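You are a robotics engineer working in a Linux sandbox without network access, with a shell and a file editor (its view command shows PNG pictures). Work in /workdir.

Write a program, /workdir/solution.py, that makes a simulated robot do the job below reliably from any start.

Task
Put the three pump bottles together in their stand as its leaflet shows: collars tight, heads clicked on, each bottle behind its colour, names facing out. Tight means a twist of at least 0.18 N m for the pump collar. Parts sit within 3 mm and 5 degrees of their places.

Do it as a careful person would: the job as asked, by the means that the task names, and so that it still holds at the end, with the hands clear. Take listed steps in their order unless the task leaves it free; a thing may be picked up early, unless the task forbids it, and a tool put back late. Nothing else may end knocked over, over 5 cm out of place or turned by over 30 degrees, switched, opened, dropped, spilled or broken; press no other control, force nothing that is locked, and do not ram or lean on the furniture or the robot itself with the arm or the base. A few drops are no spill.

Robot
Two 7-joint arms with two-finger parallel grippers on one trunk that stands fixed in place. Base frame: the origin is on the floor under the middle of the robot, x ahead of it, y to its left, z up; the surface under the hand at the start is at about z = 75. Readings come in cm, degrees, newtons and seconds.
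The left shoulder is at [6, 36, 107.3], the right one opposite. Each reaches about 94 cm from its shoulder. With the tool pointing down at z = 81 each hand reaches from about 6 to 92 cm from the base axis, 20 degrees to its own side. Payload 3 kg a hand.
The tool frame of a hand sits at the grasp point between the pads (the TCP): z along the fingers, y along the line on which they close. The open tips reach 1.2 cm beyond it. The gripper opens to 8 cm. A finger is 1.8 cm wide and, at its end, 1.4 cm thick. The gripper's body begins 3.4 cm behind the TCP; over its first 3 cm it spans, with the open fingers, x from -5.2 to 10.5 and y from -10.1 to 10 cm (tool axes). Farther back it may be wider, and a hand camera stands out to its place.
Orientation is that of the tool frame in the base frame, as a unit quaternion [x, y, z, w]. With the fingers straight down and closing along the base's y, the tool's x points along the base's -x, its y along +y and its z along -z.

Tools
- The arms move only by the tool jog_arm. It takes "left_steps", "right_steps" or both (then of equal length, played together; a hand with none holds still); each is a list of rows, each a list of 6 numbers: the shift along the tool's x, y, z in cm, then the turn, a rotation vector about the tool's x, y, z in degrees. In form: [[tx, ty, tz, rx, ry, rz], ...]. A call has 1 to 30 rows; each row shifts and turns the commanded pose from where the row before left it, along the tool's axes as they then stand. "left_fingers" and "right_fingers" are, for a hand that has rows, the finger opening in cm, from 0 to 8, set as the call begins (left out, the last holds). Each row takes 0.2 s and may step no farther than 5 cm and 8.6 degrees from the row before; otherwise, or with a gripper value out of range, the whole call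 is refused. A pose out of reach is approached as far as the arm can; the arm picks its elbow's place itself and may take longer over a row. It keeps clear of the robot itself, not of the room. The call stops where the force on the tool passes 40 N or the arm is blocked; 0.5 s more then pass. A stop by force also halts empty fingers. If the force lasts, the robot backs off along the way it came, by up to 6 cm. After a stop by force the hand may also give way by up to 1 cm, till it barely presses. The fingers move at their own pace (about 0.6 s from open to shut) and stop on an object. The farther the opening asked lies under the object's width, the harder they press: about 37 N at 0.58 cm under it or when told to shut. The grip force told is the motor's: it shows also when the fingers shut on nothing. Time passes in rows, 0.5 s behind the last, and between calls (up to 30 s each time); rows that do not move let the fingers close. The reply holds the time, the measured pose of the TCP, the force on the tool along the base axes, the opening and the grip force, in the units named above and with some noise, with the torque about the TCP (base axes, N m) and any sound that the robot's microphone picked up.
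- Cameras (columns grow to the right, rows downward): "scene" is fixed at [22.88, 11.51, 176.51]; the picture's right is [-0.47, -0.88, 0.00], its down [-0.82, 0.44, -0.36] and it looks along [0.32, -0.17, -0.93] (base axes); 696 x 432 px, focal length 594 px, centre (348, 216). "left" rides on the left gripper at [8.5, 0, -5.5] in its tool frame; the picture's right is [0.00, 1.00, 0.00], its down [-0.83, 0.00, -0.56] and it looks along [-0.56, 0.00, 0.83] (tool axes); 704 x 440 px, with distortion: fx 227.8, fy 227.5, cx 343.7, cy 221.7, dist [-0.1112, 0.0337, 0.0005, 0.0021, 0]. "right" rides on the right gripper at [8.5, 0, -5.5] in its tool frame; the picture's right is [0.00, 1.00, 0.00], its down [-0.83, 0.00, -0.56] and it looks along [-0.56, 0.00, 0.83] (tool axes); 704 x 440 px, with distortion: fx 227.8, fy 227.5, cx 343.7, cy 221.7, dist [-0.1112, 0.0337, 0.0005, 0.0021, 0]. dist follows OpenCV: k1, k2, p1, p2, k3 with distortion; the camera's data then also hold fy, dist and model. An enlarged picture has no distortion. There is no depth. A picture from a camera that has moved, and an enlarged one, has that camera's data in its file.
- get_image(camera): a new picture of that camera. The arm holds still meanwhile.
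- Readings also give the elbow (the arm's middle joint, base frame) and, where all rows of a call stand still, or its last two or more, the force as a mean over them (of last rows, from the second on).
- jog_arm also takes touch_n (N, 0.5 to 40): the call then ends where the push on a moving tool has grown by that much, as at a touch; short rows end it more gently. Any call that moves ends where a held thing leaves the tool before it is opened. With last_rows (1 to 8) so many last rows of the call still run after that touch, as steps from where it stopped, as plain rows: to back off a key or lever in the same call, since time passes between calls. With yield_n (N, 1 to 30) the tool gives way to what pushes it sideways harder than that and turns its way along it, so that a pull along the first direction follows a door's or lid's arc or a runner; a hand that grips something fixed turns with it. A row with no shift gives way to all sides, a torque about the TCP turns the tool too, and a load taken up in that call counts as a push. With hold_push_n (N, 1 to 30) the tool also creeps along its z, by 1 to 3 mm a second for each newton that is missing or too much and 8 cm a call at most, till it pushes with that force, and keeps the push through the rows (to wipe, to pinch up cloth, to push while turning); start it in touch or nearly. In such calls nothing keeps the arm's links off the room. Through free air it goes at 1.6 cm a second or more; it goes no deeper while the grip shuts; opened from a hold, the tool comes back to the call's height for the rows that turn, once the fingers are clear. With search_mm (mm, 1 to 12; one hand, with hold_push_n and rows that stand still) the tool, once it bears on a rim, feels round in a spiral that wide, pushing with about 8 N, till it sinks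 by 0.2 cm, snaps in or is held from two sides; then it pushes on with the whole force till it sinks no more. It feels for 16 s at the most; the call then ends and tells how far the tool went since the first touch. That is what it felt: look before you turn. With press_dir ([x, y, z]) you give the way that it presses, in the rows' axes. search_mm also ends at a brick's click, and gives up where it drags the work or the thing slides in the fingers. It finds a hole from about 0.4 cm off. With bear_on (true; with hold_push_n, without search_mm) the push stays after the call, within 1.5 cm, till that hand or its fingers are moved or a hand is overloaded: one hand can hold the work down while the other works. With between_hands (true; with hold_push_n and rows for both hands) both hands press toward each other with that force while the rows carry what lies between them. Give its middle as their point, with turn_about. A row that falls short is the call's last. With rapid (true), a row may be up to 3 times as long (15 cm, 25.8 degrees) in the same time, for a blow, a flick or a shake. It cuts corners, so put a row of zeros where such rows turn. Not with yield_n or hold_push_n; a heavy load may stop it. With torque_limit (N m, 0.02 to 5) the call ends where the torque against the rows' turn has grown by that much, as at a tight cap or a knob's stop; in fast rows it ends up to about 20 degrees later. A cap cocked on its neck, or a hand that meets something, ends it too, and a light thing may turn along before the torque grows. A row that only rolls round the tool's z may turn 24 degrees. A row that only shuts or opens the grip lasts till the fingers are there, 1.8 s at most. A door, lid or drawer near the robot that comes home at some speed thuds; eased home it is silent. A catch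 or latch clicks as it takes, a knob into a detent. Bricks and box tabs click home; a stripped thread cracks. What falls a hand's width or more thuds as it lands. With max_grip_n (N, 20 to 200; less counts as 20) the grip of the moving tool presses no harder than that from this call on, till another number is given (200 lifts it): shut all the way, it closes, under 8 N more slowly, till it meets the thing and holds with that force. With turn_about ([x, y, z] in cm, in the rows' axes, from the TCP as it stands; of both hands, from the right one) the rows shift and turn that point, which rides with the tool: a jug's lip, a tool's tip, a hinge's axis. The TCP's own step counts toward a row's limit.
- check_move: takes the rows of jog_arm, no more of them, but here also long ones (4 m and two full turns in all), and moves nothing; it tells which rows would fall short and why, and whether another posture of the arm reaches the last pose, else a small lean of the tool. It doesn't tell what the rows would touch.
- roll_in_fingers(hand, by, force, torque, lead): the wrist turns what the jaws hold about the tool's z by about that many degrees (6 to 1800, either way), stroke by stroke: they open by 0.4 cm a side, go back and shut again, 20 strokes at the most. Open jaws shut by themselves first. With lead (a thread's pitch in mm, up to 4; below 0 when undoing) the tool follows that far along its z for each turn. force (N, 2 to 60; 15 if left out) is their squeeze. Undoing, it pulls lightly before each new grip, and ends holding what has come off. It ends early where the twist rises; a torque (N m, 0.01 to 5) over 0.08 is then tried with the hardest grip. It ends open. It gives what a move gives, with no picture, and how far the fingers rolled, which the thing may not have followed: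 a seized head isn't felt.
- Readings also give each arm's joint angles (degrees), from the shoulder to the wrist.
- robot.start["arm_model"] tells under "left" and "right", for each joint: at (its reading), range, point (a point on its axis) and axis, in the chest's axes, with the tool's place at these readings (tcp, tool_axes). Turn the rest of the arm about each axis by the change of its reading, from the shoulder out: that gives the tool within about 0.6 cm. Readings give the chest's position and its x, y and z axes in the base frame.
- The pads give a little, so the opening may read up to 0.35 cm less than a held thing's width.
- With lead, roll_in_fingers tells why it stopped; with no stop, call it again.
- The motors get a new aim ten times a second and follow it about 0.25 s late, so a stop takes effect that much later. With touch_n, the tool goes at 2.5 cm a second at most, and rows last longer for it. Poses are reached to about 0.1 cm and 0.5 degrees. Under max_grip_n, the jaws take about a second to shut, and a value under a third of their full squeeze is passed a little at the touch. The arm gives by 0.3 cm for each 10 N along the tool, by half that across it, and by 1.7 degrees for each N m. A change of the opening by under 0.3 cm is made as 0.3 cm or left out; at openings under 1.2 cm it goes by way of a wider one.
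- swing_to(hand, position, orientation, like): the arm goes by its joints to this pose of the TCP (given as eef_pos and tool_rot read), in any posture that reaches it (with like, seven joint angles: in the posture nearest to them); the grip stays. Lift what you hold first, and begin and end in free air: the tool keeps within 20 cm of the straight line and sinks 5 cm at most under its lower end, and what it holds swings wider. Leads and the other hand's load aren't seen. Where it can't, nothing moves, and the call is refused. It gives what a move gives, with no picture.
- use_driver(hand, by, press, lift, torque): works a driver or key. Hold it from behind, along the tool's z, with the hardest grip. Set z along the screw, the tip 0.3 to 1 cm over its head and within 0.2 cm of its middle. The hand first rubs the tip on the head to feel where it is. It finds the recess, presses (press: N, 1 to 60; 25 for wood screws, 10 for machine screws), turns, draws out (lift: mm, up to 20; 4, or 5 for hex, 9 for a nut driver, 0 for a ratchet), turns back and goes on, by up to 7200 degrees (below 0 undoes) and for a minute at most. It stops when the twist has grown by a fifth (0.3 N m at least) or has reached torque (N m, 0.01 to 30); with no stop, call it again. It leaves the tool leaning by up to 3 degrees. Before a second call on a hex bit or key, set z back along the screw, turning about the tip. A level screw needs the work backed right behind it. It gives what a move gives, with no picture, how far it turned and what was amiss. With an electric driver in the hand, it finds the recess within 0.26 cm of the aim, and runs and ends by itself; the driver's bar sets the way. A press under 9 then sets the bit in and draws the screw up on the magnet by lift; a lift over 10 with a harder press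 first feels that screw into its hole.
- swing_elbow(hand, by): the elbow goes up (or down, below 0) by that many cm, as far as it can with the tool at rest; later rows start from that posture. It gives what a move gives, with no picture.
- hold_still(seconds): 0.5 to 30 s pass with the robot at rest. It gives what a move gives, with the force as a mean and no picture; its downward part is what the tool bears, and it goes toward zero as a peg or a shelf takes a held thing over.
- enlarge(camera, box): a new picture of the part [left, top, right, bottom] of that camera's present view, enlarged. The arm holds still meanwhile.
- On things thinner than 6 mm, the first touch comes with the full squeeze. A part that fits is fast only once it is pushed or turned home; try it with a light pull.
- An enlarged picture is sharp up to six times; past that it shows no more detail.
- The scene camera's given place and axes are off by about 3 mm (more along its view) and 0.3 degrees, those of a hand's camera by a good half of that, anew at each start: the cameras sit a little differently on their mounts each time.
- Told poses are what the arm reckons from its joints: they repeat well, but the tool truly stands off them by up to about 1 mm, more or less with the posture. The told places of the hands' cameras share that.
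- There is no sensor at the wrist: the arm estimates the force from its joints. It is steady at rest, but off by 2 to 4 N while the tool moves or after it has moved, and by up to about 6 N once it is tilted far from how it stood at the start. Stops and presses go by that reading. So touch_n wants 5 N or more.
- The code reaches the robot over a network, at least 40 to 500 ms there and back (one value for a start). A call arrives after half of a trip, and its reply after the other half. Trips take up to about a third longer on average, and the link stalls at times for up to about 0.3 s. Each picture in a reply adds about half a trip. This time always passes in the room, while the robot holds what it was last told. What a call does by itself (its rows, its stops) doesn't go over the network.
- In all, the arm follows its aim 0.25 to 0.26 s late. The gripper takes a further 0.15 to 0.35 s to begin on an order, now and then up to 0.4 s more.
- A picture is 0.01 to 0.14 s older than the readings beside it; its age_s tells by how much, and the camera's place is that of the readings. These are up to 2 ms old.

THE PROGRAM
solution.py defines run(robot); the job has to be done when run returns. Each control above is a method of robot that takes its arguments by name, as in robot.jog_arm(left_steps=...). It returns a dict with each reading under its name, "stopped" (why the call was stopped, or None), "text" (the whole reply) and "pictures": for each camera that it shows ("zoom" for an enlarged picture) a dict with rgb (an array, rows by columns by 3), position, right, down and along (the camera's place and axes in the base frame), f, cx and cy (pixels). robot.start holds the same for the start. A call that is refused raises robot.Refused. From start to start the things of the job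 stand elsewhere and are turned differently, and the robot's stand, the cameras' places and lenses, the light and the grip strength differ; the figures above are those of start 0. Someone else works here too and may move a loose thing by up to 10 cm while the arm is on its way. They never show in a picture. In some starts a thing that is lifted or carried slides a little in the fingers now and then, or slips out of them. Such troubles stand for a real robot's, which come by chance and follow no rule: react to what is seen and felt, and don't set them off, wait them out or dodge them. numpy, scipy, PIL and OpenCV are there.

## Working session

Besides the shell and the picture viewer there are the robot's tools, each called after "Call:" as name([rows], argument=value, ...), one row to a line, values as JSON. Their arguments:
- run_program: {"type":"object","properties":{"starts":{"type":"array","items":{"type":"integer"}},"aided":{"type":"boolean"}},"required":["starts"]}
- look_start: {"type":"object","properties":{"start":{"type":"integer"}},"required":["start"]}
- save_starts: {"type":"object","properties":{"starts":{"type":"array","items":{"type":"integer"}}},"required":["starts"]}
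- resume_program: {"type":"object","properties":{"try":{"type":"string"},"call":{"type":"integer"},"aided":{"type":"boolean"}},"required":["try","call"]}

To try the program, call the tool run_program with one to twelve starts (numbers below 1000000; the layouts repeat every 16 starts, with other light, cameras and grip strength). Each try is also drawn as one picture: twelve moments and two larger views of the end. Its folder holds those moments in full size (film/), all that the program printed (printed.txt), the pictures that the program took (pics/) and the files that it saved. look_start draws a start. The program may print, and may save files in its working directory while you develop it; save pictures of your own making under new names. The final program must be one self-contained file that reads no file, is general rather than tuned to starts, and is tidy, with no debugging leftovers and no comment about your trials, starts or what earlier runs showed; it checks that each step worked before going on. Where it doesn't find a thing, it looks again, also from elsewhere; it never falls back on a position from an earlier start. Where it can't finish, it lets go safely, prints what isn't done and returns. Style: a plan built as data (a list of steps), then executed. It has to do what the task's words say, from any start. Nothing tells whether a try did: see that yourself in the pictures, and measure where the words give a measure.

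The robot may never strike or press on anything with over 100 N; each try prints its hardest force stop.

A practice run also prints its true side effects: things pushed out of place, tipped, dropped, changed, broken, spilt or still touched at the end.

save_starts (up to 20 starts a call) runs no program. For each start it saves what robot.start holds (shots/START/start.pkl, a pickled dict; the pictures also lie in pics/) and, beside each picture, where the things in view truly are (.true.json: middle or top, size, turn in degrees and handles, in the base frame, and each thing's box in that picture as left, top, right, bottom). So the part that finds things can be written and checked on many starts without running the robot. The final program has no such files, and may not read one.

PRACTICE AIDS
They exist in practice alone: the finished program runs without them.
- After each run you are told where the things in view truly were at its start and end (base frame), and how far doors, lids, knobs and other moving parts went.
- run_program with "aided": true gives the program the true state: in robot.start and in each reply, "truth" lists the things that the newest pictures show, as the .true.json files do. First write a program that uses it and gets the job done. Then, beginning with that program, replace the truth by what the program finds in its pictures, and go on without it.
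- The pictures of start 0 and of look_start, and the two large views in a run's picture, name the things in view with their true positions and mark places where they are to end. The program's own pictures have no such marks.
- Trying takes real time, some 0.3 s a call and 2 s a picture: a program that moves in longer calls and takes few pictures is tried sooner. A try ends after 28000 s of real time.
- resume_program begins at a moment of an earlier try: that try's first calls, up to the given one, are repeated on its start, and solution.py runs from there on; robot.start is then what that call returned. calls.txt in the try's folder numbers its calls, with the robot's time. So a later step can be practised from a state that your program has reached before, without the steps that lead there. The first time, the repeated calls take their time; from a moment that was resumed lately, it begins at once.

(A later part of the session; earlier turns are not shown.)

```bash
cd /workdir && cat src/10_geometry.py src/20_models.py src/40_kinds.py
```

```text
import copy
import math
from contextlib import suppress
from dataclasses import dataclass
from functools import cached_property, lru_cache
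from itertools import chain, cycle, islice, product

import cv2
import numpy as np
from scipy.ndimage import map_coordinates
from scipy.spatial import ConvexHull
from scipy.spatial.transform import Rotation

X, Y, Z = np.eye(3)


# ---------------------------------------------------------------- poses

def unit(v):
    v = np.asarray(v, float)
    return v / np.maximum(np.linalg.norm(v, axis=-1, keepdims=True), 1e-12)


def turn(axis, degrees):
    return Rotation.from_rotvec(math.radians(degrees) * unit(axis)).as_matrix()


def wrap(degrees, period=360.0):
    return (degrees + period / 2) % period - period / 2


def angle_between(a, b):
    return math.degrees(math.acos(np.clip(unit(a) @ unit(b), -1, 1)))


def swing(a, b):
    """The least turn that takes one direction into another."""
    return turn(np.cross(a, b), angle_between(a, b))


class Pose:
    """A place p and an orientation R; poses chain with @."""

    def __init__(self, p=(0, 0, 0), R=None):
        self.p = np.array(p, float)
        self.R = np.eye(3) if R is None else np.array(R, float)

    def __matmul__(self, other):
        return Pose(self.p + self.R @ other.p, self.R @ other.R)

    def __call__(self, points):
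        return np.asarray(points, float) @ self.R.T + self.p

    def inverse(self):
        return Pose(-self.R.T @ self.p, self.R.T)

    def shifted(self, by):
        return Pose(self.p + by, self.R)

    def turned(self, axis, degrees, about=None):
        about = self.p if about is None else about
        Q = turn(axis, degrees)
        return Pose(about + Q @ (self.p - about), Q @ self.R)

    def toward(self, other, share):
        between = Rotation.from_matrix(self.R.T @ other.R).as_rotvec()
        return Pose(self.p + share * (other.p - self.p), self.R @ Rotation.from_rotvec(share * between).as_matrix())

    def gap(self, other):
        """Distance in cm and angle in degrees to another pose."""
        cosine = (np.trace(self.R.T @ other.R) - 1) / 2
        return float(np.linalg.norm(other.p - self.p)), math.degrees(math.acos(np.clip(cosine, -1, 1)))

    @property
    def yaw(self):
        return math.degrees(math.atan2(self.R[1, 0] - self.R[0, 1], self.R[0, 0] + self.R[1, 1]))

    @property
    def lean(self):
        return angle_between(self.R[:, 2], Z)


def raised(pose, by):
    return pose.shifted(by * Z)


def at_level(pose, level):
    return raised(pose, level - pose.p[2])


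def margin(points, by):
    return np.vstack([points + by * way for way in (X, -X, Y, -Y, Z, -Z)])


# ---------------------------------------------------------------- shapes

def ring(a, b, r, z, x=0.0, y=0.0):
    """A level rectangle of half sizes a, b with corners rounded by r."""
    steps = 1 if r == 0 else 10
    points = []
    for quarter, (sx, sy) in enumerate(((1, 1), (-1, 1), (-1, -1), (1, -1))):
        for t in (quarter + np.linspace(0, 1, steps + 1)[:steps + (r > 0)]) * math.pi / 2:
            points.append((x + sx * (a - r) + r * math.cos(t), y + sy * (b - r) + r * math.sin(t), z))
    points = np.array(points)
    return points[np.linalg.norm(points - np.roll(points, 1, 0), axis=1) > 1e-6]


def disc(r, z):
    return ring(r, r, r, z)


def along(corners, spacing):
    """Evenly spaced points on an open polyline, with their directions."""
    lengths = np.linalg.norm(np.diff(corners, axis=0), axis=1)
    ends = np.cumsum(lengths)
    count = max(1, round(ends[-1] / spacing))
    s = (np.arange(count) + 0.5) * ends[-1] / count
    i = np.searchsorted(ends, s)
    directions = (corners[i + 1] - corners[i]) / lengths[i, None]
    return corners[i + 1] - directions * (ends[i] - s)[:, None], directions


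class Solid:
    """The convex hull of some rings; those named in `creases` show as edges even inside the outline."""

    def __init__(self, *rings, creases=None):
        self.rings = rings
        self.creases = range(len(rings)) if creases is None else creases
        self.points = np.vstack(rings)
        self.ring_of = np.concatenate([np.full(len(r), k) for k, r in enumerate(rings)])
        self.planes = np.unique(ConvexHull(self.points).equations.round(6), axis=0)

    def outside(self, points):
        """About how far each point lies outside (below zero: inside)."""
        return (points @ self.planes[:, :3].T + self.planes[:, 3]).max(axis=1)

    def crossing(self, points, directions, grow):
        """Where rays enter and leave the solid, grown by a skin."""
        height = points @ self.planes[:, :3].T + self.planes[:, 3] - grow
        rate = directions @ self.planes[:, :3].T
        t = -height / np.where(np.abs(rate) < 1e-9, 1e-9, rate)
        entering = rate <= -1e-9
        return np.maximum(np.where(entering, t, 0).max(axis=1), 0), np.where(entering, np.inf, t).min(axis=1)


def box(x0, x1, y0, y1, z0, z1, r=0.0, creases=None):
    middle = ((x0 + x1) / 2, (y0 + y1) / 2)
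    return Solid(*(ring((x1 - x0) / 2, (y1 - y0) / 2, r, z, *middle) for z in (z0, z1)), creases=creases)


def lathe(*profile, creases=None):
    return Solid(*(disc(r, z) for r, z in profile), creases=creases)


class Shape:
    """Convex solids less convex holes, with printed lines (marks) on them."""

    def __init__(self, solids, holes=(), marks=()):
        self.solids, self.holes, self.marks = list(solids), list(holes), list(marks)
        self.points = np.vstack([s.points for s in self.solids] + self.marks)
        self.low, self.high = self.points.min(axis=0), self.points.max(axis=0)
        self.middle = (self.low + self.high) / 2
        self.radius = float(np.linalg.norm(self.points - self.middle, axis=1).max())

    def hides(self, points, eye):
        """Which points the shape hides from an eye (all in the shape's frame)."""
        directions = unit(eye - points)
        hidden = np.zeros(len(points), bool)
        if not np.any(np.linalg.norm(np.cross(self.middle - points, directions), axis=1) < self.radius):
            return hidden
        holes = [h.crossing(points, directions, 0.03) for h in self.holes]
        for solid in self.solids:
            enter, leave = solid.crossing(points, directions, -0.012)
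            blocked = leave > enter + 0.01
            for hole_enter, hole_leave in holes:
                blocked &= ~((hole_enter <= enter + 1e-6) & (hole_leave >= leave))
            hidden |= blocked
        return hidden

    def outside(self, points):
        distance = np.min([s.outside(points) for s in self.solids], axis=0)
        for walls in self.hole_walls:
            distance = np.maximum(distance, -(points @ walls[:, :3].T + walls[:, 3]).max(axis=1))
        return distance

    @cached_property
    def hole_walls(self):
        """For each hole, its planes without that of its mouth."""
        faces = np.vstack([solid.planes for solid in self.solids])
        return [hole.planes[np.abs(hole.planes[:, None] - faces).max(axis=2).min(axis=1) > 1e-3] for hole in self.holes]

    @cached_property
    def skin(self):
        """Points spread over the sides, for clearance tests."""
        spacing, layers = 0.5 + self.radius / 25, []
        for solid in self.solids:
            for a, b in zip(solid.rings, solid.rings[1:]):
                count = math.ceil(np.linalg.norm(a - b, axis=1).max() / spacing)
                for share in np.linspace(0, 1, count + 1):
                    between = a + share * (b - a)
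                    layers.append(along(np.vstack([between, between[:1]]), spacing)[0])
                    if len(a) == 4:
                        layers.append(between)
        return np.vstack(layers)

    @cached_property
    def filled(self):
        return Shape(self.solids)

    def nearest(self, points, enough):
        points = points[np.all((points > self.low - enough) & (points < self.high + enough), axis=1)]
        return min(self.outside(points).min(), enough) if len(points) else enough


class Obstacles:
    """Bodies, each a (shape, pose) pair, to keep clear of."""

    def __init__(self, bodies):
        self.bodies = [(shape, pose.inverse(), pose(shape.skin)) for shape, pose in bodies]
        self.low, self.high = (np.array([end(skin, axis=0) for _, _, skin in self.bodies]) for end in (np.min, np.max))

    def clearance(self, bodies, enough):
        """About the least distance to some other bodies, if it is less than enough."""
        for shape, pose in bodies:
            skin, back = pose(shape.skin), pose.inverse()
            apart = np.maximum(self.low - skin.max(axis=0), skin.min(axis=0) - self.high).max(axis=1)
            for k in np.flatnonzero(apart < enough):
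                other, other_back, other_skin = self.bodies[k]
                enough = other.nearest(other_back(skin), shape.nearest(back(other_skin), enough))
                if enough < 0:
                    return enough
        return enough


# ---------------------------------------------------------------- what the things look like (cm)

def pillar(r, x, y, z0, z1, creases=()):
    return Solid(ring(r, r, r, z0, x, y), ring(r, r, r, z1, x, y), creases=creases)


def upright_face(x, half_width, z0, z1):
    return np.array([[x, half_width, z1], [x, -half_width, z1], [x, -half_width, z0], [x, half_width, z0]])


PITCH = 7.5
TABLE_LEVEL = 75.0
BOARD_THICKNESS = 1.2

# The kit's board has its origin in the middle of its top, x away from the robot.
SLAB = Shape([box(-16, 16, -40, 40, -BOARD_THICKNESS, 0, creases=[1])])
RACKS = [box(9.3, 11.7, -33.55, -16.45, 0, 5), box(-6.3, -3.7, 16.2, 33.8, 0, 1.1, creases=[1])]
BOARD = Shape(SLAB.solids + RACKS, [pillar(0.72, -5, 25 + k * PITCH, 0, 1.1, creases=[1]) for k in (-1, 0, 1)])
RAILS = [Shape([box(x, x + 1.15, 18, 32, 0, 0.8)]) for x in (-13.4, -11.75)]
PEGS = [Shape([pillar(0.35, x, y + k * PITCH, 0, 0.9)]) for x, y in ((1.5, 25), (-7, -25)) for k in (-1, 0, 1)]
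FIXTURES = [Shape([rack]) for rack in RACKS] + RAILS + PEGS
CURB = Shape(SLAB.solids, [box(-15.9, 15.9, -39.9, 39.9, -BOARD_THICKNESS, 0)])
TABLE = Shape([box(-21, 21, -65, 65, -6, -BOARD_THICKNESS)])
# The space in which parts are looked for.
AIR = Shape([box(-20.5, 21, -60, 60, -BOARD_THICKNESS, 0), box(0, 16, -40, 40, 0, 19)])
# The leaflet, and room for whatever else stands behind the board.
BACKDROP = Shape([Solid(upright_face(17, 21.5, -2, -1) + 4.3 * Y, upright_face(32, 21.5, -2, 25.5) + 4.3 * Y),
                  box(20, 60, -65, 26, -2, 6), box(29, 60, -65, 26, -2, 20), box(14, 20, -65, -46, -2, 6)])
WALL = Shape([box(-50, 60, -75, -64, -2, 70)])

# The stand has its origin under the middle pocket, x to its back.
STAND = Shape([box(-8.94, 3.55, -11.48, 11.48, 0, 2.34, r=0.76), box(-3.29, 3.53, -11.45, 11.45, 2.33, 3.5, creases=[1])],
              [box(-2.72, 2.72, k * PITCH - 2.72, k * PITCH + 2.72, 0.8, 3.5, creases=[1]) for k in (-1, 0, 1)]
              + [box(-6.76, -3.79, -9.67, 9.67, 1.6, 2.34, creases=[1]), box(-8.0, -7.52, -10.13, 10.13, 1.6, 2.34, creases=[1])])

# Parts have their origin in the middle of their foot, and their front toward -x.
BOTTLE = Shape([Solid(ring(2.4, 2.4, 1.1, 0), ring(2.6, 2.6, 1.2, 0.3), ring(2.6, 2.6, 1.2, 9.9), ring(2.1, 2.1, 0.95, 10.7), creases=[3]),
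                lathe((1.36, 10.7), (1.36, 12.15), (1.25, 12.4), creases=[2])], [lathe((1.1, 0.8), (1.1, 12.4), creases=[1])])
CHAMBER = Shape([lathe((0.3, 0), (0.3, 7.3), creases=[]), lathe((0.3, 7.3), (0.975, 8.25), (0.975, 12.6), creases=[2]),
                 lathe((1.31, 11.4), (1.31, 11.6), creases=[1])], [lathe((0.82, 8.4), (0.82, 12.6), creases=[1])])
SPRING = Shape([lathe((0.62, 0), (0.62, 3.0), creases=[])])
PISTON = Shape([lathe((0.69, 0), (0.69, 1.1), creases=[1]), lathe((0.4, 1.1), (0.4, 4.05), (0.28, 4.2), creases=[])])
COLLAR = Shape([lathe((1.76, 0), (1.76, 1.75)), lathe((1.32, 1.75), (1.32, 2.65), (1.18, 2.8), creases=[1])],
               [lathe((0.47, 2.4), (0.47, 2.8), creases=[1]), lathe((1.42, 0), (1.42, 1.4), creases=[0])])
HEAD = Shape([lathe((0.875, 0), (0.875, 1.1), creases=[]), lathe((1.3, 1.1), (1.3, 1.95), (1.15, 2.1), creases=[0, 2]),
              Solid(upright_face(-1.1, 0.5, 1.15, 2.0), upright_face(-4.0, 0.35, 1.2, 1.75), creases=[1])])
TRAY = Shape([box(-1.4, 1.4, -9.5, 9.5, 0, 1.7, r=0.45, creases=[1])], [box(-1.28, 1.28, -9.38, 9.38, 0.2, 1.7, creases=[])])
STRIP = Shape([box(-0.2, 0.2, -10, 10, 0, 2.8)])


# The hand, in its tool frame.
@lru_cache(maxsize=None)
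def fingers_at(opening):
    solids = []
    for side in (1, -1):
        def section(half_width, thickness, z):
            return ring(half_width, thickness / 2, 0, z, 0, side * (opening + thickness) / 2)
        solids += [Solid(section(0.9, 1.55, -0.6), section(0.9, 1.45, 1.25)),
                   Solid(section(0.95, 1.7, -0.6), section(1.05, 2.65, -2.3), section(1.05, 2.65, -3.4))]
    return Shape(solids)


PALM = Shape([Solid(ring(1.9, 10.2, 0, -3.4), ring(2.7, 10.3, 0, -7), ring(2.7, 10.3, 0, -10.5)),
              box(-5.4, -2, -4.5, 4.5, -8, -4.2), box(-4.6, 4.6, -10, 10, -16, -10.5)])
CAMERA_HOUSING = Shape([box(6.5, 10.6, -1.6, 1.6, -8.5, -4.85), box(2.5, 9, -2, 2, -11, -7.5)])
# Around the flange's axis, x pointing to the forearm.
WRIST = Shape([box(-6, 16, -8, 8, -27, -15, r=5)])


def finger_lines(opening):
    """The sharp lines of its own hand that a hand camera sees."""
    lines = [np.array([[1.92, -2, -3.5], [1.92, 2, -3.5]])]
    for side in (1, -1):
        lines += [np.array([[0.89, side * (opening / 2 + 0.95), z] for z in (-0.5, 0.9)]),
                  np.array([[0.89, side * (opening / 2 + y), 1.02] for y in (0.15, 1.3)])]
    return Shape([], marks=lines)


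# ---------------------------------------------------------------- the kinds of parts

# Lightness, blueness and greenness against the board's wood: means, then spreads.
PAINTS = {"board": ((0.0, 0.0, 0.0), (0.35, 0.08, 0.022)),
          "shade": ((-0.6, 0.03, 0.0), (0.3, 0.13, 0.035)),
          "table": ((-0.4, -0.4, 0.08), (0.4, 0.2, 0.06)),
          "holder": ((-0.1, 0.0, -0.08), (0.35, 0.12, 0.03)),
          "dark": ((-0.9, 0.45, -0.08), (0.4, 0.2, 0.05)),
          "steel": ((-0.72, 0.57, -0.11), (0.3, 0.15, 0.03)),
          "grey": ((-0.1, 0.45, -0.07), (0.35, 0.13, 0.03)),
          "white": ((0.7, 0.42, -0.06), (0.35, 0.13, 0.03)),
          "amber": ((-0.5, -1.35, 0.56), (0.35, 0.45, 0.2)),
          "cream": ((0.05, -0.08, 0.085), (0.35, 0.11, 0.028)),
          "blue": ((-0.8, 0.65, -0.29), (0.4, 0.3, 0.09)),
          "teal": ((-0.4, 1.0, 0.28), (0.4, 0.3, 0.12))}

DOWN = np.diag([-1.0, 1.0, -1.0])


def hand_at(place, yaw=0.0, tilt=0.0):
    """A tool pose: fingers down and camera toward the robot, then tilted (camera up) and turned."""
    return Pose(place, turn(Z, yaw) @ DOWN @ turn(Y, tilt))


@dataclass(frozen=True, eq=False)
class Grip:
    """A tool pose in a part's frame. Grips that cost 3 or more serve only to stand a fallen part up."""
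    tool: Pose
    width: float
    cost: float

    def fits(self, opening):
        return max(self.width - 0.45, 0.07) < opening < self.width + 0.3


def grips_across(width, level, spins=(0,), tilts=(0,), cost=0.0):
    """Grips across a part's axis that bring the lowest corner of the fingers down to a level."""
    grips = []
    for spin, tilt in product(spins, tilts):
        lean = math.radians(tilt)
        corner = 0.65 * abs(math.cos(lean)) + 0.9 * abs(math.sin(lean))
        for back in (0.0, 0.3, 0.6, 0.75) if tilt else (0.0,):
            pads = hand_at((0, 0, level + corner), spin, tilt) @ Pose((0, 0, -0.6))
            aside = turn(Z, spin) @ X * math.copysign(back, tilt)
            grips.append(Grip(pads.shifted(aside), width, cost + abs(tilt) / 30 + back))
    return grips


def grips_on_wall(width, x, z, tilts, palm):
    """Grips on a long wall near its ends, with the hand leaning out so that its body begins at y = `palm`."""
    return [Grip(hand_at((x, end * (palm - turn(X, tilt)[1] @ (0, -1.9, -3.4)), z), 90 * end, tilt), width, abs(tilt - tilts[0]) / 10)
            for end in (1, -1) for tilt in tilts]


@dataclass(frozen=True, eq=False)
class Kind:
    """`period` is the turn about its axis after which it is the same; `rests` are the ways it can lie on a flat top."""
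    name: str
    shape: Shape
    paints: tuple
    period: float
    rests: tuple
    grips: tuple = ()
    leans: tuple = ()       # further ways it may be found, propped on something
    stands: bool = True     # whether it can stand upright by itself
    crisp: bool = True      # whether its ends are sharp enough to show how it has swung in the fingers

    @property
    def round(self):
        return self.period < 30

    @property
    def long(self):
        return self.shape.radius > 8

    def likenesses(self, pose):
        return [pose @ Pose(R=turn(Z, spin)) for spin in np.arange(0, 360, self.period)]

    def nearest_rest(self, pose):
        """The way to lie on a flat top that is nearest to a pose, and the angle between the two."""
        R, up = min(((like.R, like.R @ rest[2]) for like in self.likenesses(pose) for rest in self.rests),
                    key=lambda pair: round(angle_between(pair[1], Z), 3))
        return swing(up, Z) @ R, angle_between(up, Z)


def tipped(axis, *angles):
    return tuple(turn(axis, angle) for angle in angles)


SLANTS = (0, 15, -15, 30, -30, 45, -45, 55, -55)
ALL_ROUND = tuple(range(-165, 181, 15))
BOTTLE_GRIPS = (*grips_across(2.72, 11.05, range(0, 90, 15), SLANTS[:5]), *grips_across(5.2, 7.5, tilts=ALL_ROUND, cost=3))

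STAND_KIND = Kind("stand", STAND, ("grey", "white"), 360, tipped(Y, 0))
AMBER, CREAM, BLUE = (Kind(f"{paint} bottle", BOTTLE, (paint,), 90, tipped(Y, 0, 90), BOTTLE_GRIPS)
                      for paint in ("amber", "cream", "blue"))
CHAMBER_KIND = Kind("chamber", CHAMBER, ("white", "grey"), 15, tipped(Y, 0, 85),
                    (*grips_across(1.95, 11.75, tilts=SLANTS), *grips_across(1.95, 9.2, tilts=ALL_ROUND, cost=3)),
                    tipped(Y, 30, 60), stands=False)
SPRING_KIND = Kind("spring", SPRING, ("dark", "steel", "grey"), 15, tipped(Y, 0, 90),
                   (*grips_across(1.24, 1.75, tilts=(*SLANTS, 63)), *grips_across(1.24, 0.7, tilts=ALL_ROUND, cost=3)),
                   tipped(Y, 30, 60), crisp=False)
PISTON_KIND = Kind("piston", PISTON, ("teal",), 15, tipped(Y, 0, 95, 180),
                   (*grips_across(0.8, 2.5, tilts=(*SLANTS, 63)), *grips_across(1.38, 0.1, tilts=ALL_ROUND, cost=3)), tipped(Y, 30, 60))
COLLAR_KIND = Kind("collar", COLLAR, ("dark", "steel", "grey"), 15, tipped(Y, 0, 90, 180),
                   (*grips_across(3.5, 1.1), *grips_across(3.5, 0.3, tilts=ALL_ROUND, cost=3),
                    *grips_across(2.64, 1.85, tilts=SLANTS, cost=3.5)))
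HEAD_KIND = Kind("head", HEAD, ("dark", "steel", "grey"), 360, tipped(Y, 0, 180),
                 (*grips_across(2.6, 0.85, (0, 180)), *grips_across(2.6, 0.85, (30, -30, 150, -150), cost=0.5),
                  *grips_across(2.6, 0.6, tilts=ALL_ROUND, cost=3)), tipped(Y, -20) + tipped(X, 90, -90))
TRAY_KIND = Kind("drip tray", TRAY, ("white", "grey"), 180, tipped(Y, 0, 90),
                 (*grips_on_wall(0.3, -1.25, 2.48, (55, 52, 57), 10.42), Grip(hand_at((0, 0, 1.7), 90), 2.8, 3),
                  *(Grip(grip.tool.shifted(9.35 * Y), 0.3, grip.cost) for grip in grips_across(0.3, 0.7, (0, 180), SLANTS[:5], cost=3.5))),
                 tipped(Y, 25))
STRIP_KIND = Kind("name strip", STRIP, ("white", "grey"), 360, tipped(Y, 0, 90),
                  grips_on_wall(0.4, 0, 3.5, (50, 45, 55), 10.7))
KIT = (STAND_KIND, AMBER, BLUE, CREAM, TRAY_KIND, STRIP_KIND,
       *3 * [CHAMBER_KIND], *3 * [PISTON_KIND], *3 * [COLLAR_KIND], *3 * [HEAD_KIND], *3 * [SPRING_KIND])
```

```bash
cd /workdir && cat src/65_plan.py src/70_routes.py
```

```text
# ---------------------------------------------------------------- the plan

@dataclass(frozen=True, eq=False)
class Step:
    """One part and its seat in the stand's frame. All heights are of the part's foot over that seat."""
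    kind: Kind
    seat: tuple
    rim: float              # where it meets what it goes into
    hosts: tuple = ()       # what guides it, in turn; the stand if nothing else
    stop: float = 0.0       # where plain lowering ends
    fall: float = 0.0       # from where it may drop home, if the fingers can't follow
    snug: float = 0.0       # from where it is surely inside, and is pressed on if it sticks
    tight: bool = False     # whether it has to be pressed right from the rim
    clings: bool = False    # whether it can stick in its host and lift that along
    finish: str = None      # what makes it fast

    def __str__(self):
        slot = {PITCH: " (left)", 0: " (middle)", -PITCH: " (right)"}[self.seat[1]] if self.hosts else ""
        return f"{self.finish or 'put in'} the {self.kind.name}{slot}"


SLOTS = ((AMBER, PITCH), (CREAM, 0), (BLUE, -PITCH))

# In the order of the leaflet.
PLAN = [
    *(Step(bottle, (0, y, 0.8), rim=2.7) for bottle, y in SLOTS),
    *(Step(CHAMBER_KIND, (0, y, 1.8), rim=11.4, hosts=(bottle,), snug=2.8) for bottle, y in SLOTS),
    *(Step(SPRING_KIND, (0, y, 10.2), rim=4.2, hosts=(CHAMBER_KIND,), fall=3.0, clings=True) for _, y in SLOTS),
    *(Step(PISTON_KIND, (0, y, 13.2), rim=1.2, hosts=(CHAMBER_KIND,), snug=1.0, tight=True, clings=True) for _, y in SLOTS),
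    *(Step(COLLAR_KIND, (0, y, 12.0), rim=5.4, hosts=(PISTON_KIND, bottle), stop=0.6, finish="tighten") for bottle, y in SLOTS),
    *(Step(HEAD_KIND, (0, y, 16.35), rim=1.05, hosts=(PISTON_KIND, COLLAR_KIND), stop=1.0, finish="click on") for _, y in SLOTS),
    Step(TRAY_KIND, (-5.28, 0, 1.6), rim=0.75),
    Step(STRIP_KIND, (-7.76, 0, 1.6), rim=0.75),
]


# ---------------------------------------------------------------- what is known of the table

@dataclass(eq=False)
class Thing:
    kind: Kind
    pose: Pose = None       # None while it is in a hand or lost
    sure: bool = True       # False if the search had doubts

    @property
    def body(self):
        return self.kind.shape, self.pose

    @property
    def middle(self):
        return self.pose(self.kind.shape.middle)

    @property
    def points(self):
        return self.pose(self.kind.shape.points)

    @property
    def top(self):
        return self.pose(self.kind.shape.high[2] * Z)


def straightened(pose, point):
    """A pose set exactly upright, with one of its points kept in place."""
    upright = turn(Z, pose.yaw)
    return Pose(pose(point) - upright @ point, upright)


def tidied(kind, pose):
    """The same pose, upright if it nearly is; a round thing is spun so that its y is level."""
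    if pose.lean < 5:
        R = turn(Z, 0 if kind.round else pose.yaw)
    elif kind.round and pose.lean < 175:
        level = unit(np.cross(Z, pose.R[:, 2]))
        R = np.column_stack([np.cross(level, pose.R[:, 2]), level, pose.R[:, 2]])
    else:
        R = DOWN if kind.round else pose.R
    return Pose(pose(kind.shape.middle) - R @ kind.shape.middle, R)


class Bench:
    def __init__(self):
        self.board = None
        self.things = [Thing(kind) for kind in KIT]
        self.stand = self.things[0]
        self.placed = {}
        self.refuted = {kind: [] for kind in KIT}

    def loose(self, kind=None):
        return [thing for thing in self.things[1:] if thing not in self.placed.values() and kind in (None, thing.kind)]

    def bodies(self, but=()):
        return [thing.body for thing in self.things if thing.pose and thing not in but]

    def fixtures(self):
        return [(shape, self.board) for shape in FIXTURES]

    def furniture(self):
        return self.fixtures() + [(shape, self.board) for shape in (SLAB, TABLE, BACKDROP, WALL)]

    def hosts(self, step):
        slot = {thing.kind: thing for other, thing in self.placed.items() if other.seat[:2] == step.seat[:2]}
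        return [slot[kind] for kind in step.hosts] or [self.stand]

    def seat(self, step, host=None):
        """Where a step's part belongs: by the stand, or under the top of a host as that really stands."""
        seat = self.stand.pose @ Pose(step.seat)
        if host in (None, self.stand):
            return seat
        own = next(other for other, thing in self.placed.items() if thing is host)
        return Pose(host.top + (step.seat[2] - own.seat[2] - host.kind.shape.high[2]) * Z, seat.R)

    def rested(self, thing):
        """A thing's pose if it is right down in its seat or rests on something flat; None if it seems not to."""
        for step, other in self.placed.items():
            if other is thing:
                return at_level(thing.pose, self.board.p[2] + step.seat[2])
        floors = [(SLAB, self.board), (TABLE, self.board)] + ([] if thing is self.stand else [self.stand.body])
        floor = at_level(Pose(thing.middle), floor_under(thing.middle[None], floors)[0])
        R, off = thing.kind.nearest_rest(thing.pose)
        rest = floor @ resting(thing.kind.shape, R)
        return rest if off < 10 and abs(rest(thing.kind.shape.middle)[2] - thing.middle[2]) < 0.7 else None

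    def at_seat(self, thing, step):
        return thing.kind is step.kind and np.linalg.norm((thing.middle - self.seat(step).p)[:2]) < 2

    def last_step(self, thing):
        """The last step for which a loose thing may be needed."""
        return [step for step in PLAN if step.kind is thing.kind and step not in self.placed][-1]

    def candidates(self, step):
        """The loose things to try for a step: one that is in its seat already, else those that are surely there."""
        def rank(thing):
            return not self.at_seat(thing, step), not thing.sure

        things = sorted((thing for thing in self.loose(step.kind) if thing.pose), key=lambda thing: -thing.pose.p[1])
        return [thing for thing in things if rank(thing) == min(map(rank, things))]

    def move(self, thing, pose):
        """Note a thing's new pose; the stand takes along what is in it."""
        if thing is self.stand and thing.pose:
            for part in self.placed.values():
                part.pose = pose @ thing.pose.inverse() @ part.pose
        thing.pose = pose

    def lose(self, thing, refute=True):
        """Note that a thing has to be searched for anew, and whether it is surely not where it was believed to be."""
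        self.refuted[thing.kind] += [thing.pose] if refute else []
        thing.pose = None
        self.placed = {step: other for step, other in self.placed.items() if other is not thing}

    def update(self, views, clear):
        """Check in wide pictures that the loose things are where they were, and search for those that are not.

        A find has to be rated `clear` at least.
        """
        self.board = refine(BOARD, self.board, views, (0.3, 0.3, 0.3, 0, 0, 0.5), reaches=(4, 3, 2.5))
        search = Search(views, self.board)
        rating, pose = search.confirm(STAND_KIND, self.stand.pose, [], self.bodies([self.stand])) if self.stand.pose else (0, None)
        if rating < 0.35:
            (elsewhere, other), = search.find(STAND_KIND, 1, [], [])
            pose = other if elsewhere > max(rating + 0.1, 0.25) else self.stand.pose
        if pose is None:
            return
        self.move(self.stand, tidied(STAND_KIND, pose))
        for thing in self.loose():
            if thing.pose and not any(self.at_seat(thing, step) for step in PLAN):
                rating, pose = search.confirm(thing.kind, thing.pose, [self.stand.body], self.bodies([self.stand, thing]))
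                thing.pose, thing.sure = tidied(thing.kind, pose) if rating > 0.3 else None, True
        for kind in dict.fromkeys(KIT[1:]):
            lost = [thing for thing in self.loose(kind) if not thing.pose]
            found = search.find(kind, len(lost), [self.stand.body], self.bodies([self.stand]), self.refuted[kind]) if lost else []
            for thing, (rating, pose) in zip(lost, found):
                thing.pose, thing.sure = tidied(kind, pose) if rating > clear else None, rating > 0.3


# ---------------------------------------------------------------- choosing grips and ways

def sweep(poses, spacing):
    """Poses along a path, about `spacing` cm apart at the hand's ends."""
    yield poses[0]
    for a, b in zip(poses, poses[1:]):
        distance, angle = a.gap(b)
        count = math.ceil((distance + angle / 5) / spacing)
        yield from (a.toward(b, k / count) for k in range(1, count + 1))


def lowest(bodies):
    return min(pose(shape.points)[:, 2].min() for shape, pose in bodies)


class Router:
    """Finds clear ways for an arm with a given opening and load: up, across and down."""

    def __init__(self, arm, obstacles, opening, load=None, skyline=0.0):
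        self.arm, self.obstacles, self.opening, self.load, self.skyline = arm, obstacles, opening, load, skyline

    def room(self, poses, enough, needed=0.0):
        for pose in sweep(poses, max(enough, 1.2)):
            enough = self.obstacles.clearance(self.arm.bodies(pose, self.opening, self.load), enough)
            if enough < needed:
                break
        return enough

    def way_up(self, pose):
        """The pose, and if something hangs over it, a pose beside it from which the hand can rise."""
        needed = min(self.room([pose], 0.9), 0.8) - 0.15
        for aside in (None, -X, -Y, Y, unit(-X - Y), unit(Y - X), X):
            way = [pose] if aside is None else [pose, pose.shifted(4 * aside)]
            if self.room(way + [raised(way[-1], 20)], 1.5, needed) >= needed:
                return way
        return [pose, pose]

    def route(self, start, goal):
        """Legs, each a list of poses, from start to goal; None if there is no way."""
        if self.arm.strain(goal) == math.inf or self.room([goal], 0.3) < 0.1:
            return None
        near = start.gap(goal)[0] < 9 and start.gap(goal)[1] < 20
        needed = min(self.room([start], 1.5), self.room([goal], 1.5)) - 0.1
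        if near and self.room([start, goal], 1.5, needed) >= needed:
            return [[start, goal]]
        out, back = self.way_up(start), self.way_up(goal)
        hanging = max(pose.p[2] - lowest(self.arm.bodies(pose, self.opening, self.load)) for pose in (start, goal))
        safe = max(min(start.p[2], goal.p[2]), 0 if near else self.skyline + hanging + 1.5)
        for level in [*np.arange(safe, 114, 2.0), *np.arange(safe - 2, min(start.p[2], goal.p[2]) - 2, -2.0)]:
            across = self.arm.crossing(*(at_level(pose, max(level, pose.p[2])) for pose in (out[-1], back[-1])))
            ahead = [pose for pose in sweep(across, 6) if pose.gap(start)[0] > 3]
            if all(self.arm.strain(pose) < math.inf for pose in ahead) and self.room(across, 2.5, 1.8) >= 1.8:
                legs = [out, [out[-1], across[0]], across, [across[-1], back[-1]], back[::-1]]
                return [leg for leg in legs if any(max(leg[0].gap(pose)) > 0.01 for pose in leg[1:])]
        return None


@dataclass
class Grasp:
    """An arm's way to take a thing: `hold` is the thing's pose in the tool frame."""
    arm: Arm
    thing: Thing
    grip: Grip
    hold: Pose
    opening: float
    cost: float = 0.0

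    @property
    def tool(self):
        return self.thing.pose @ self.hold.inverse()

    @property
    def upright_tool(self):
        """The tool pose if the thing is taken to stand exactly upright."""
        return straightened(self.thing.pose, self.hold.inverse().p) @ self.hold.inverse()

    @property
    def hover(self):
        """The tool pose with the fingertips just over the thing."""
        return raised(self.tool, self.thing.points[:, 2].max() + 1.5 - lowest([(fingers_at(1.0), self.tool)]))

    def to(self, goal, likeness, height, rim=0.0):
        return Transfer(self, goal, goal.inverse() @ likeness @ self.grip.tool @ self.hold, height, rim)


@dataclass
class Transfer:
    """A grasp, and the likeness of the goal (as a spin) and the height over it at which the thing is let go."""
    grasp: Grasp
    goal: Pose
    spin: Pose
    height: float = 0.0
    rim: float = 0.0

    def tool(self, goal, height, hold=None):
        return raised(goal @ self.spin, height) @ (hold or self.grasp.hold).inverse()

    @property
    def effort(self):
        arm, tool = self.grasp.arm, self.tool(self.goal, self.height)
        return self.grasp.cost + arm.strain(tool) + abs(arm.winding(tool) - arm.winding(self.grasp.tool)) / 200


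class Planner:
    def __init__(self, bench, arms):
        self.bench, self.arms = bench, arms

    def obstacles(self, arm, but=(), extra=()):
        other, = (other for other in self.arms if other is not arm)
        idle = other.bodies(other.aim, other.opening, other.load) if other.held else other.bodies(other.rest, 8.0)
        return Obstacles(self.bench.furniture() + self.bench.bodies(but) + idle + list(extra))

    def router(self, arm, opening, load=None, but=()):
        tops = [thing.points[:, 2].max() for thing in self.bench.loose() if thing.pose and thing not in but]
        return Router(arm, self.obstacles(arm, but), opening, load, max(tops, default=0))

    @staticmethod
    def ranked(arm, grip, poses):
        """The reachable ones of some poses of a thing, as (cost, pose), easiest first."""
        costs = [(arm.strain(pose @ grip.tool) + 6 * abs((pose.R @ grip.tool.R)[2, 1]), pose) for pose in poses]
        return sorted((pair for pair in costs if pair[0] < 6), key=lambda pair: pair[0])

    def grasps(self, arm, thing, grip, extra=()):
        """The clear ways to take a thing with a grip, best first; `extra` are bodies yet to come."""
        obstacles = self.obstacles(arm, extra=extra)
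        others = Obstacles(self.bench.fixtures() + self.bench.bodies([thing]) + list(extra))
        found = []
        for cost, pose in self.ranked(arm, grip, thing.kind.likenesses(thing.pose)):
            if len(found) > 1 and cost > sorted(grasp.cost for grasp in found)[1]:
                break
            for slack in (1.6, 1.0, 0.6):
                grasp = Grasp(arm, thing, grip, (pose @ grip.tool).inverse() @ thing.pose, min(grip.width + slack, 8.0))
                way = [grasp.tool, grasp.hover]
                if Router(arm, obstacles, grasp.opening).room(way, 0.3, 0.08) >= 0.08 and Router(arm, others, grip.width).room(way[:1], 0.3) > 0:
                    grasp.cost = cost + 1.6 - slack + 3 * (1 - Router(arm, others, grasp.opening).room(way, 1.0))
                    found.append(grasp)
                    break
        return sorted(found, key=lambda grasp: grasp.cost)

    def handiness(self, thing, extra=()):
        """The cost of the simplest grip that can take a thing; infinite if none can."""
        grips = sorted(thing.kind.grips, key=lambda grip: grip.cost)
        return next((grip.cost for grip, arm in product(grips, self.arms) if self.grasps(arm, thing, grip, extra)), math.inf)

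    def releases(self, arm, thing, grip, goal, rim, fall):
        """The clear ways to let a thing go at a goal, best first, as (pose of the thing, height)."""
        obstacles = self.obstacles(arm, [thing])
        routers = [Router(arm, obstacles, opening) for opening in (min(grip.width + 1.0, 8.0), grip.width)]
        for _, pose in self.ranked(arm, grip, thing.kind.likenesses(goal)):
            tool = pose @ grip.tool
            clear = (h for h in np.arange(0, fall + 0.01, 0.1) if all(router.room([raised(tool, h)], 0.3) >= 0.12 for router in routers))
            height = next(clear, None)
            if height is not None and routers[0].room([raised(tool, height), raised(tool, rim + 3)], 0.3, 0.1) >= 0.1:
                yield pose, height

    def transfers(self, thing, goal, rim=0.0, fall=0.0, dearest=3.0, extra=()):
        """The ways to bring a thing to a goal in one grip, best first."""
        options = []
        for arm, grip in product(self.arms, thing.kind.grips):
            if grip.cost < dearest and (picks := self.ranked(arm, grip, thing.kind.likenesses(thing.pose))):
                if puts := self.ranked(arm, grip, thing.kind.likenesses(goal)):
                    options.append((grip.cost + picks[0][0] + puts[0][0], arm, grip))
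        for _, arm, grip in sorted(options, key=lambda option: option[0]):
            if grasps := self.grasps(arm, thing, grip, extra)[:2]:
                releases = islice(self.releases(arm, thing, grip, goal, rim, fall), 2)
                ways = [grasp.to(goal, pose, height, rim) for (pose, height), grasp in product(releases, grasps)]
                yield from sorted(ways, key=lambda way: way.effort)

    def for_step(self, thing, step, extra=()):
        return self.transfers(thing, self.bench.seat(step), step.rim, max(step.fall, step.stop), extra=extra)

    def lifted(self, arm, tool, load, but=()):
        """The tool pose at which a load that was just taken has come free."""
        obstacles = self.obstacles(arm, but)
        rise = next((h for h in np.arange(2.5, 16, 1.5) if obstacles.clearance([(load[0], raised(tool, h) @ load[1])], 1) > 0.6), 2.5)
        return raised(tool, rise)

    def path(self, transfer):
        """The tool poses of a whole transfer; None if there is no clear way."""
        grasp, arm, thing = transfer.grasp, transfer.grasp.arm, transfer.grasp.thing
        load = thing.kind.shape, grasp.hold
        lifted = self.lifted(arm, grasp.tool, load, [thing])
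        there = self.router(arm, grasp.opening).route(arm.aim, grasp.hover)
        back = there and self.router(arm, grasp.grip.width, load, [thing]).route(lifted, transfer.tool(transfer.goal, transfer.rim + 3))
        if not back:
            return None
        there, back = ([pose for leg in legs for pose in leg[1:]] for legs in (there, back))
        return [*there, grasp.tool, lifted, *back, transfer.tool(transfer.goal, transfer.height)]

    def free_spots(self, thing, R, extra=()):
        """Poses at which a thing can be set down on the board with room around it, best first."""
        shape, board = thing.kind.shape, self.bench.board
        others = Obstacles(self.bench.fixtures() + self.bench.bodies([thing]) + list(extra))
        spots = []
        for x, y in product(np.arange(-13.5, 12, 2.5), np.arange(-35, 36, 2.5)):
            pose = board @ Pose((x, y, 0)) @ resting(shape, R)
            if np.all(np.abs(board.inverse()(pose(shape.points))[:, :2]) < (15.5, 39.5)):
                if (room := others.clearance([(shape, pose)], 5)) > 1.2:
                    spots.append((np.linalg.norm(pose.p[:2] - (48, 0)) / 8 - room, pose))
        chosen = []
        for _, pose in sorted(spots, key=lambda pair: pair[0]):
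            if all(pose.gap(other)[0] > 4.5 for other in chosen):
                chosen.append(pose)
        return chosen

    def ways_down(self, grasp):
        """Transfers that stand a held thing on a free spot."""
        for spot in self.free_spots(grasp.thing, np.eye(3))[:6] if grasp.thing.kind.stands else []:
            for pose, height in islice(self.releases(grasp.arm, grasp.thing, grasp.grip, spot, 0, 0.3), 1):
                yield grasp.to(spot, pose, height)

    def stagings(self, thing, step, extra=()):
        """Transfers to free spots from which a thing can go to its seat; a fallen one may first be laid so that it can be stood up."""
        kind, pose = thing.kind, thing.pose
        if self.handiness(thing) == math.inf:
            return
        upright = self.free_spots(thing, np.eye(3), extra)[:8] if kind.stands else []
        lying = (spot for R in kind.rests if abs(R[2, 2]) < 0.2 and (pose.lean > 45 or not kind.stands)
                 for yaw in (180, 90, 270, 135, 225, 0) for spot in self.free_spots(thing, turn(Z, yaw) @ R, extra)[:4])
        for spot in chain(upright, lying):
            thing.pose = spot
            onward = chain(self.for_step(thing, step, extra), *(self.transfers(thing, up, fall=0.5, dearest=9) for up in upright[:2] if spot.lean > 45))
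            useful = next(onward, None)
            thing.pose = pose
            if useful:
                yield from islice(self.transfers(thing, spot, fall=0.5, dearest=9), 6)

    def blockers(self, thing, step):
        """The loose things that keep a hand from taking a thing, and the room that this hand needs."""
        others = {other: other.pose for other in self.bench.loose() if other is not thing and other.pose and other.kind.stands}
        for other in others:
            other.pose = None
        transfer = next(chain(self.for_step(thing, step), self.stagings(thing, step)), None)
        for other, pose in others.items():
            other.pose = pose
        if transfer is None:
            return [], []
        grasp = transfer.grasp
        room = [body for pose in (grasp.tool, grasp.hover) for body in grasp.arm.bodies(pose, grasp.opening)]
        return [other for other in others if Obstacles(room).clearance([other.body], 1) < 0.6], room
```

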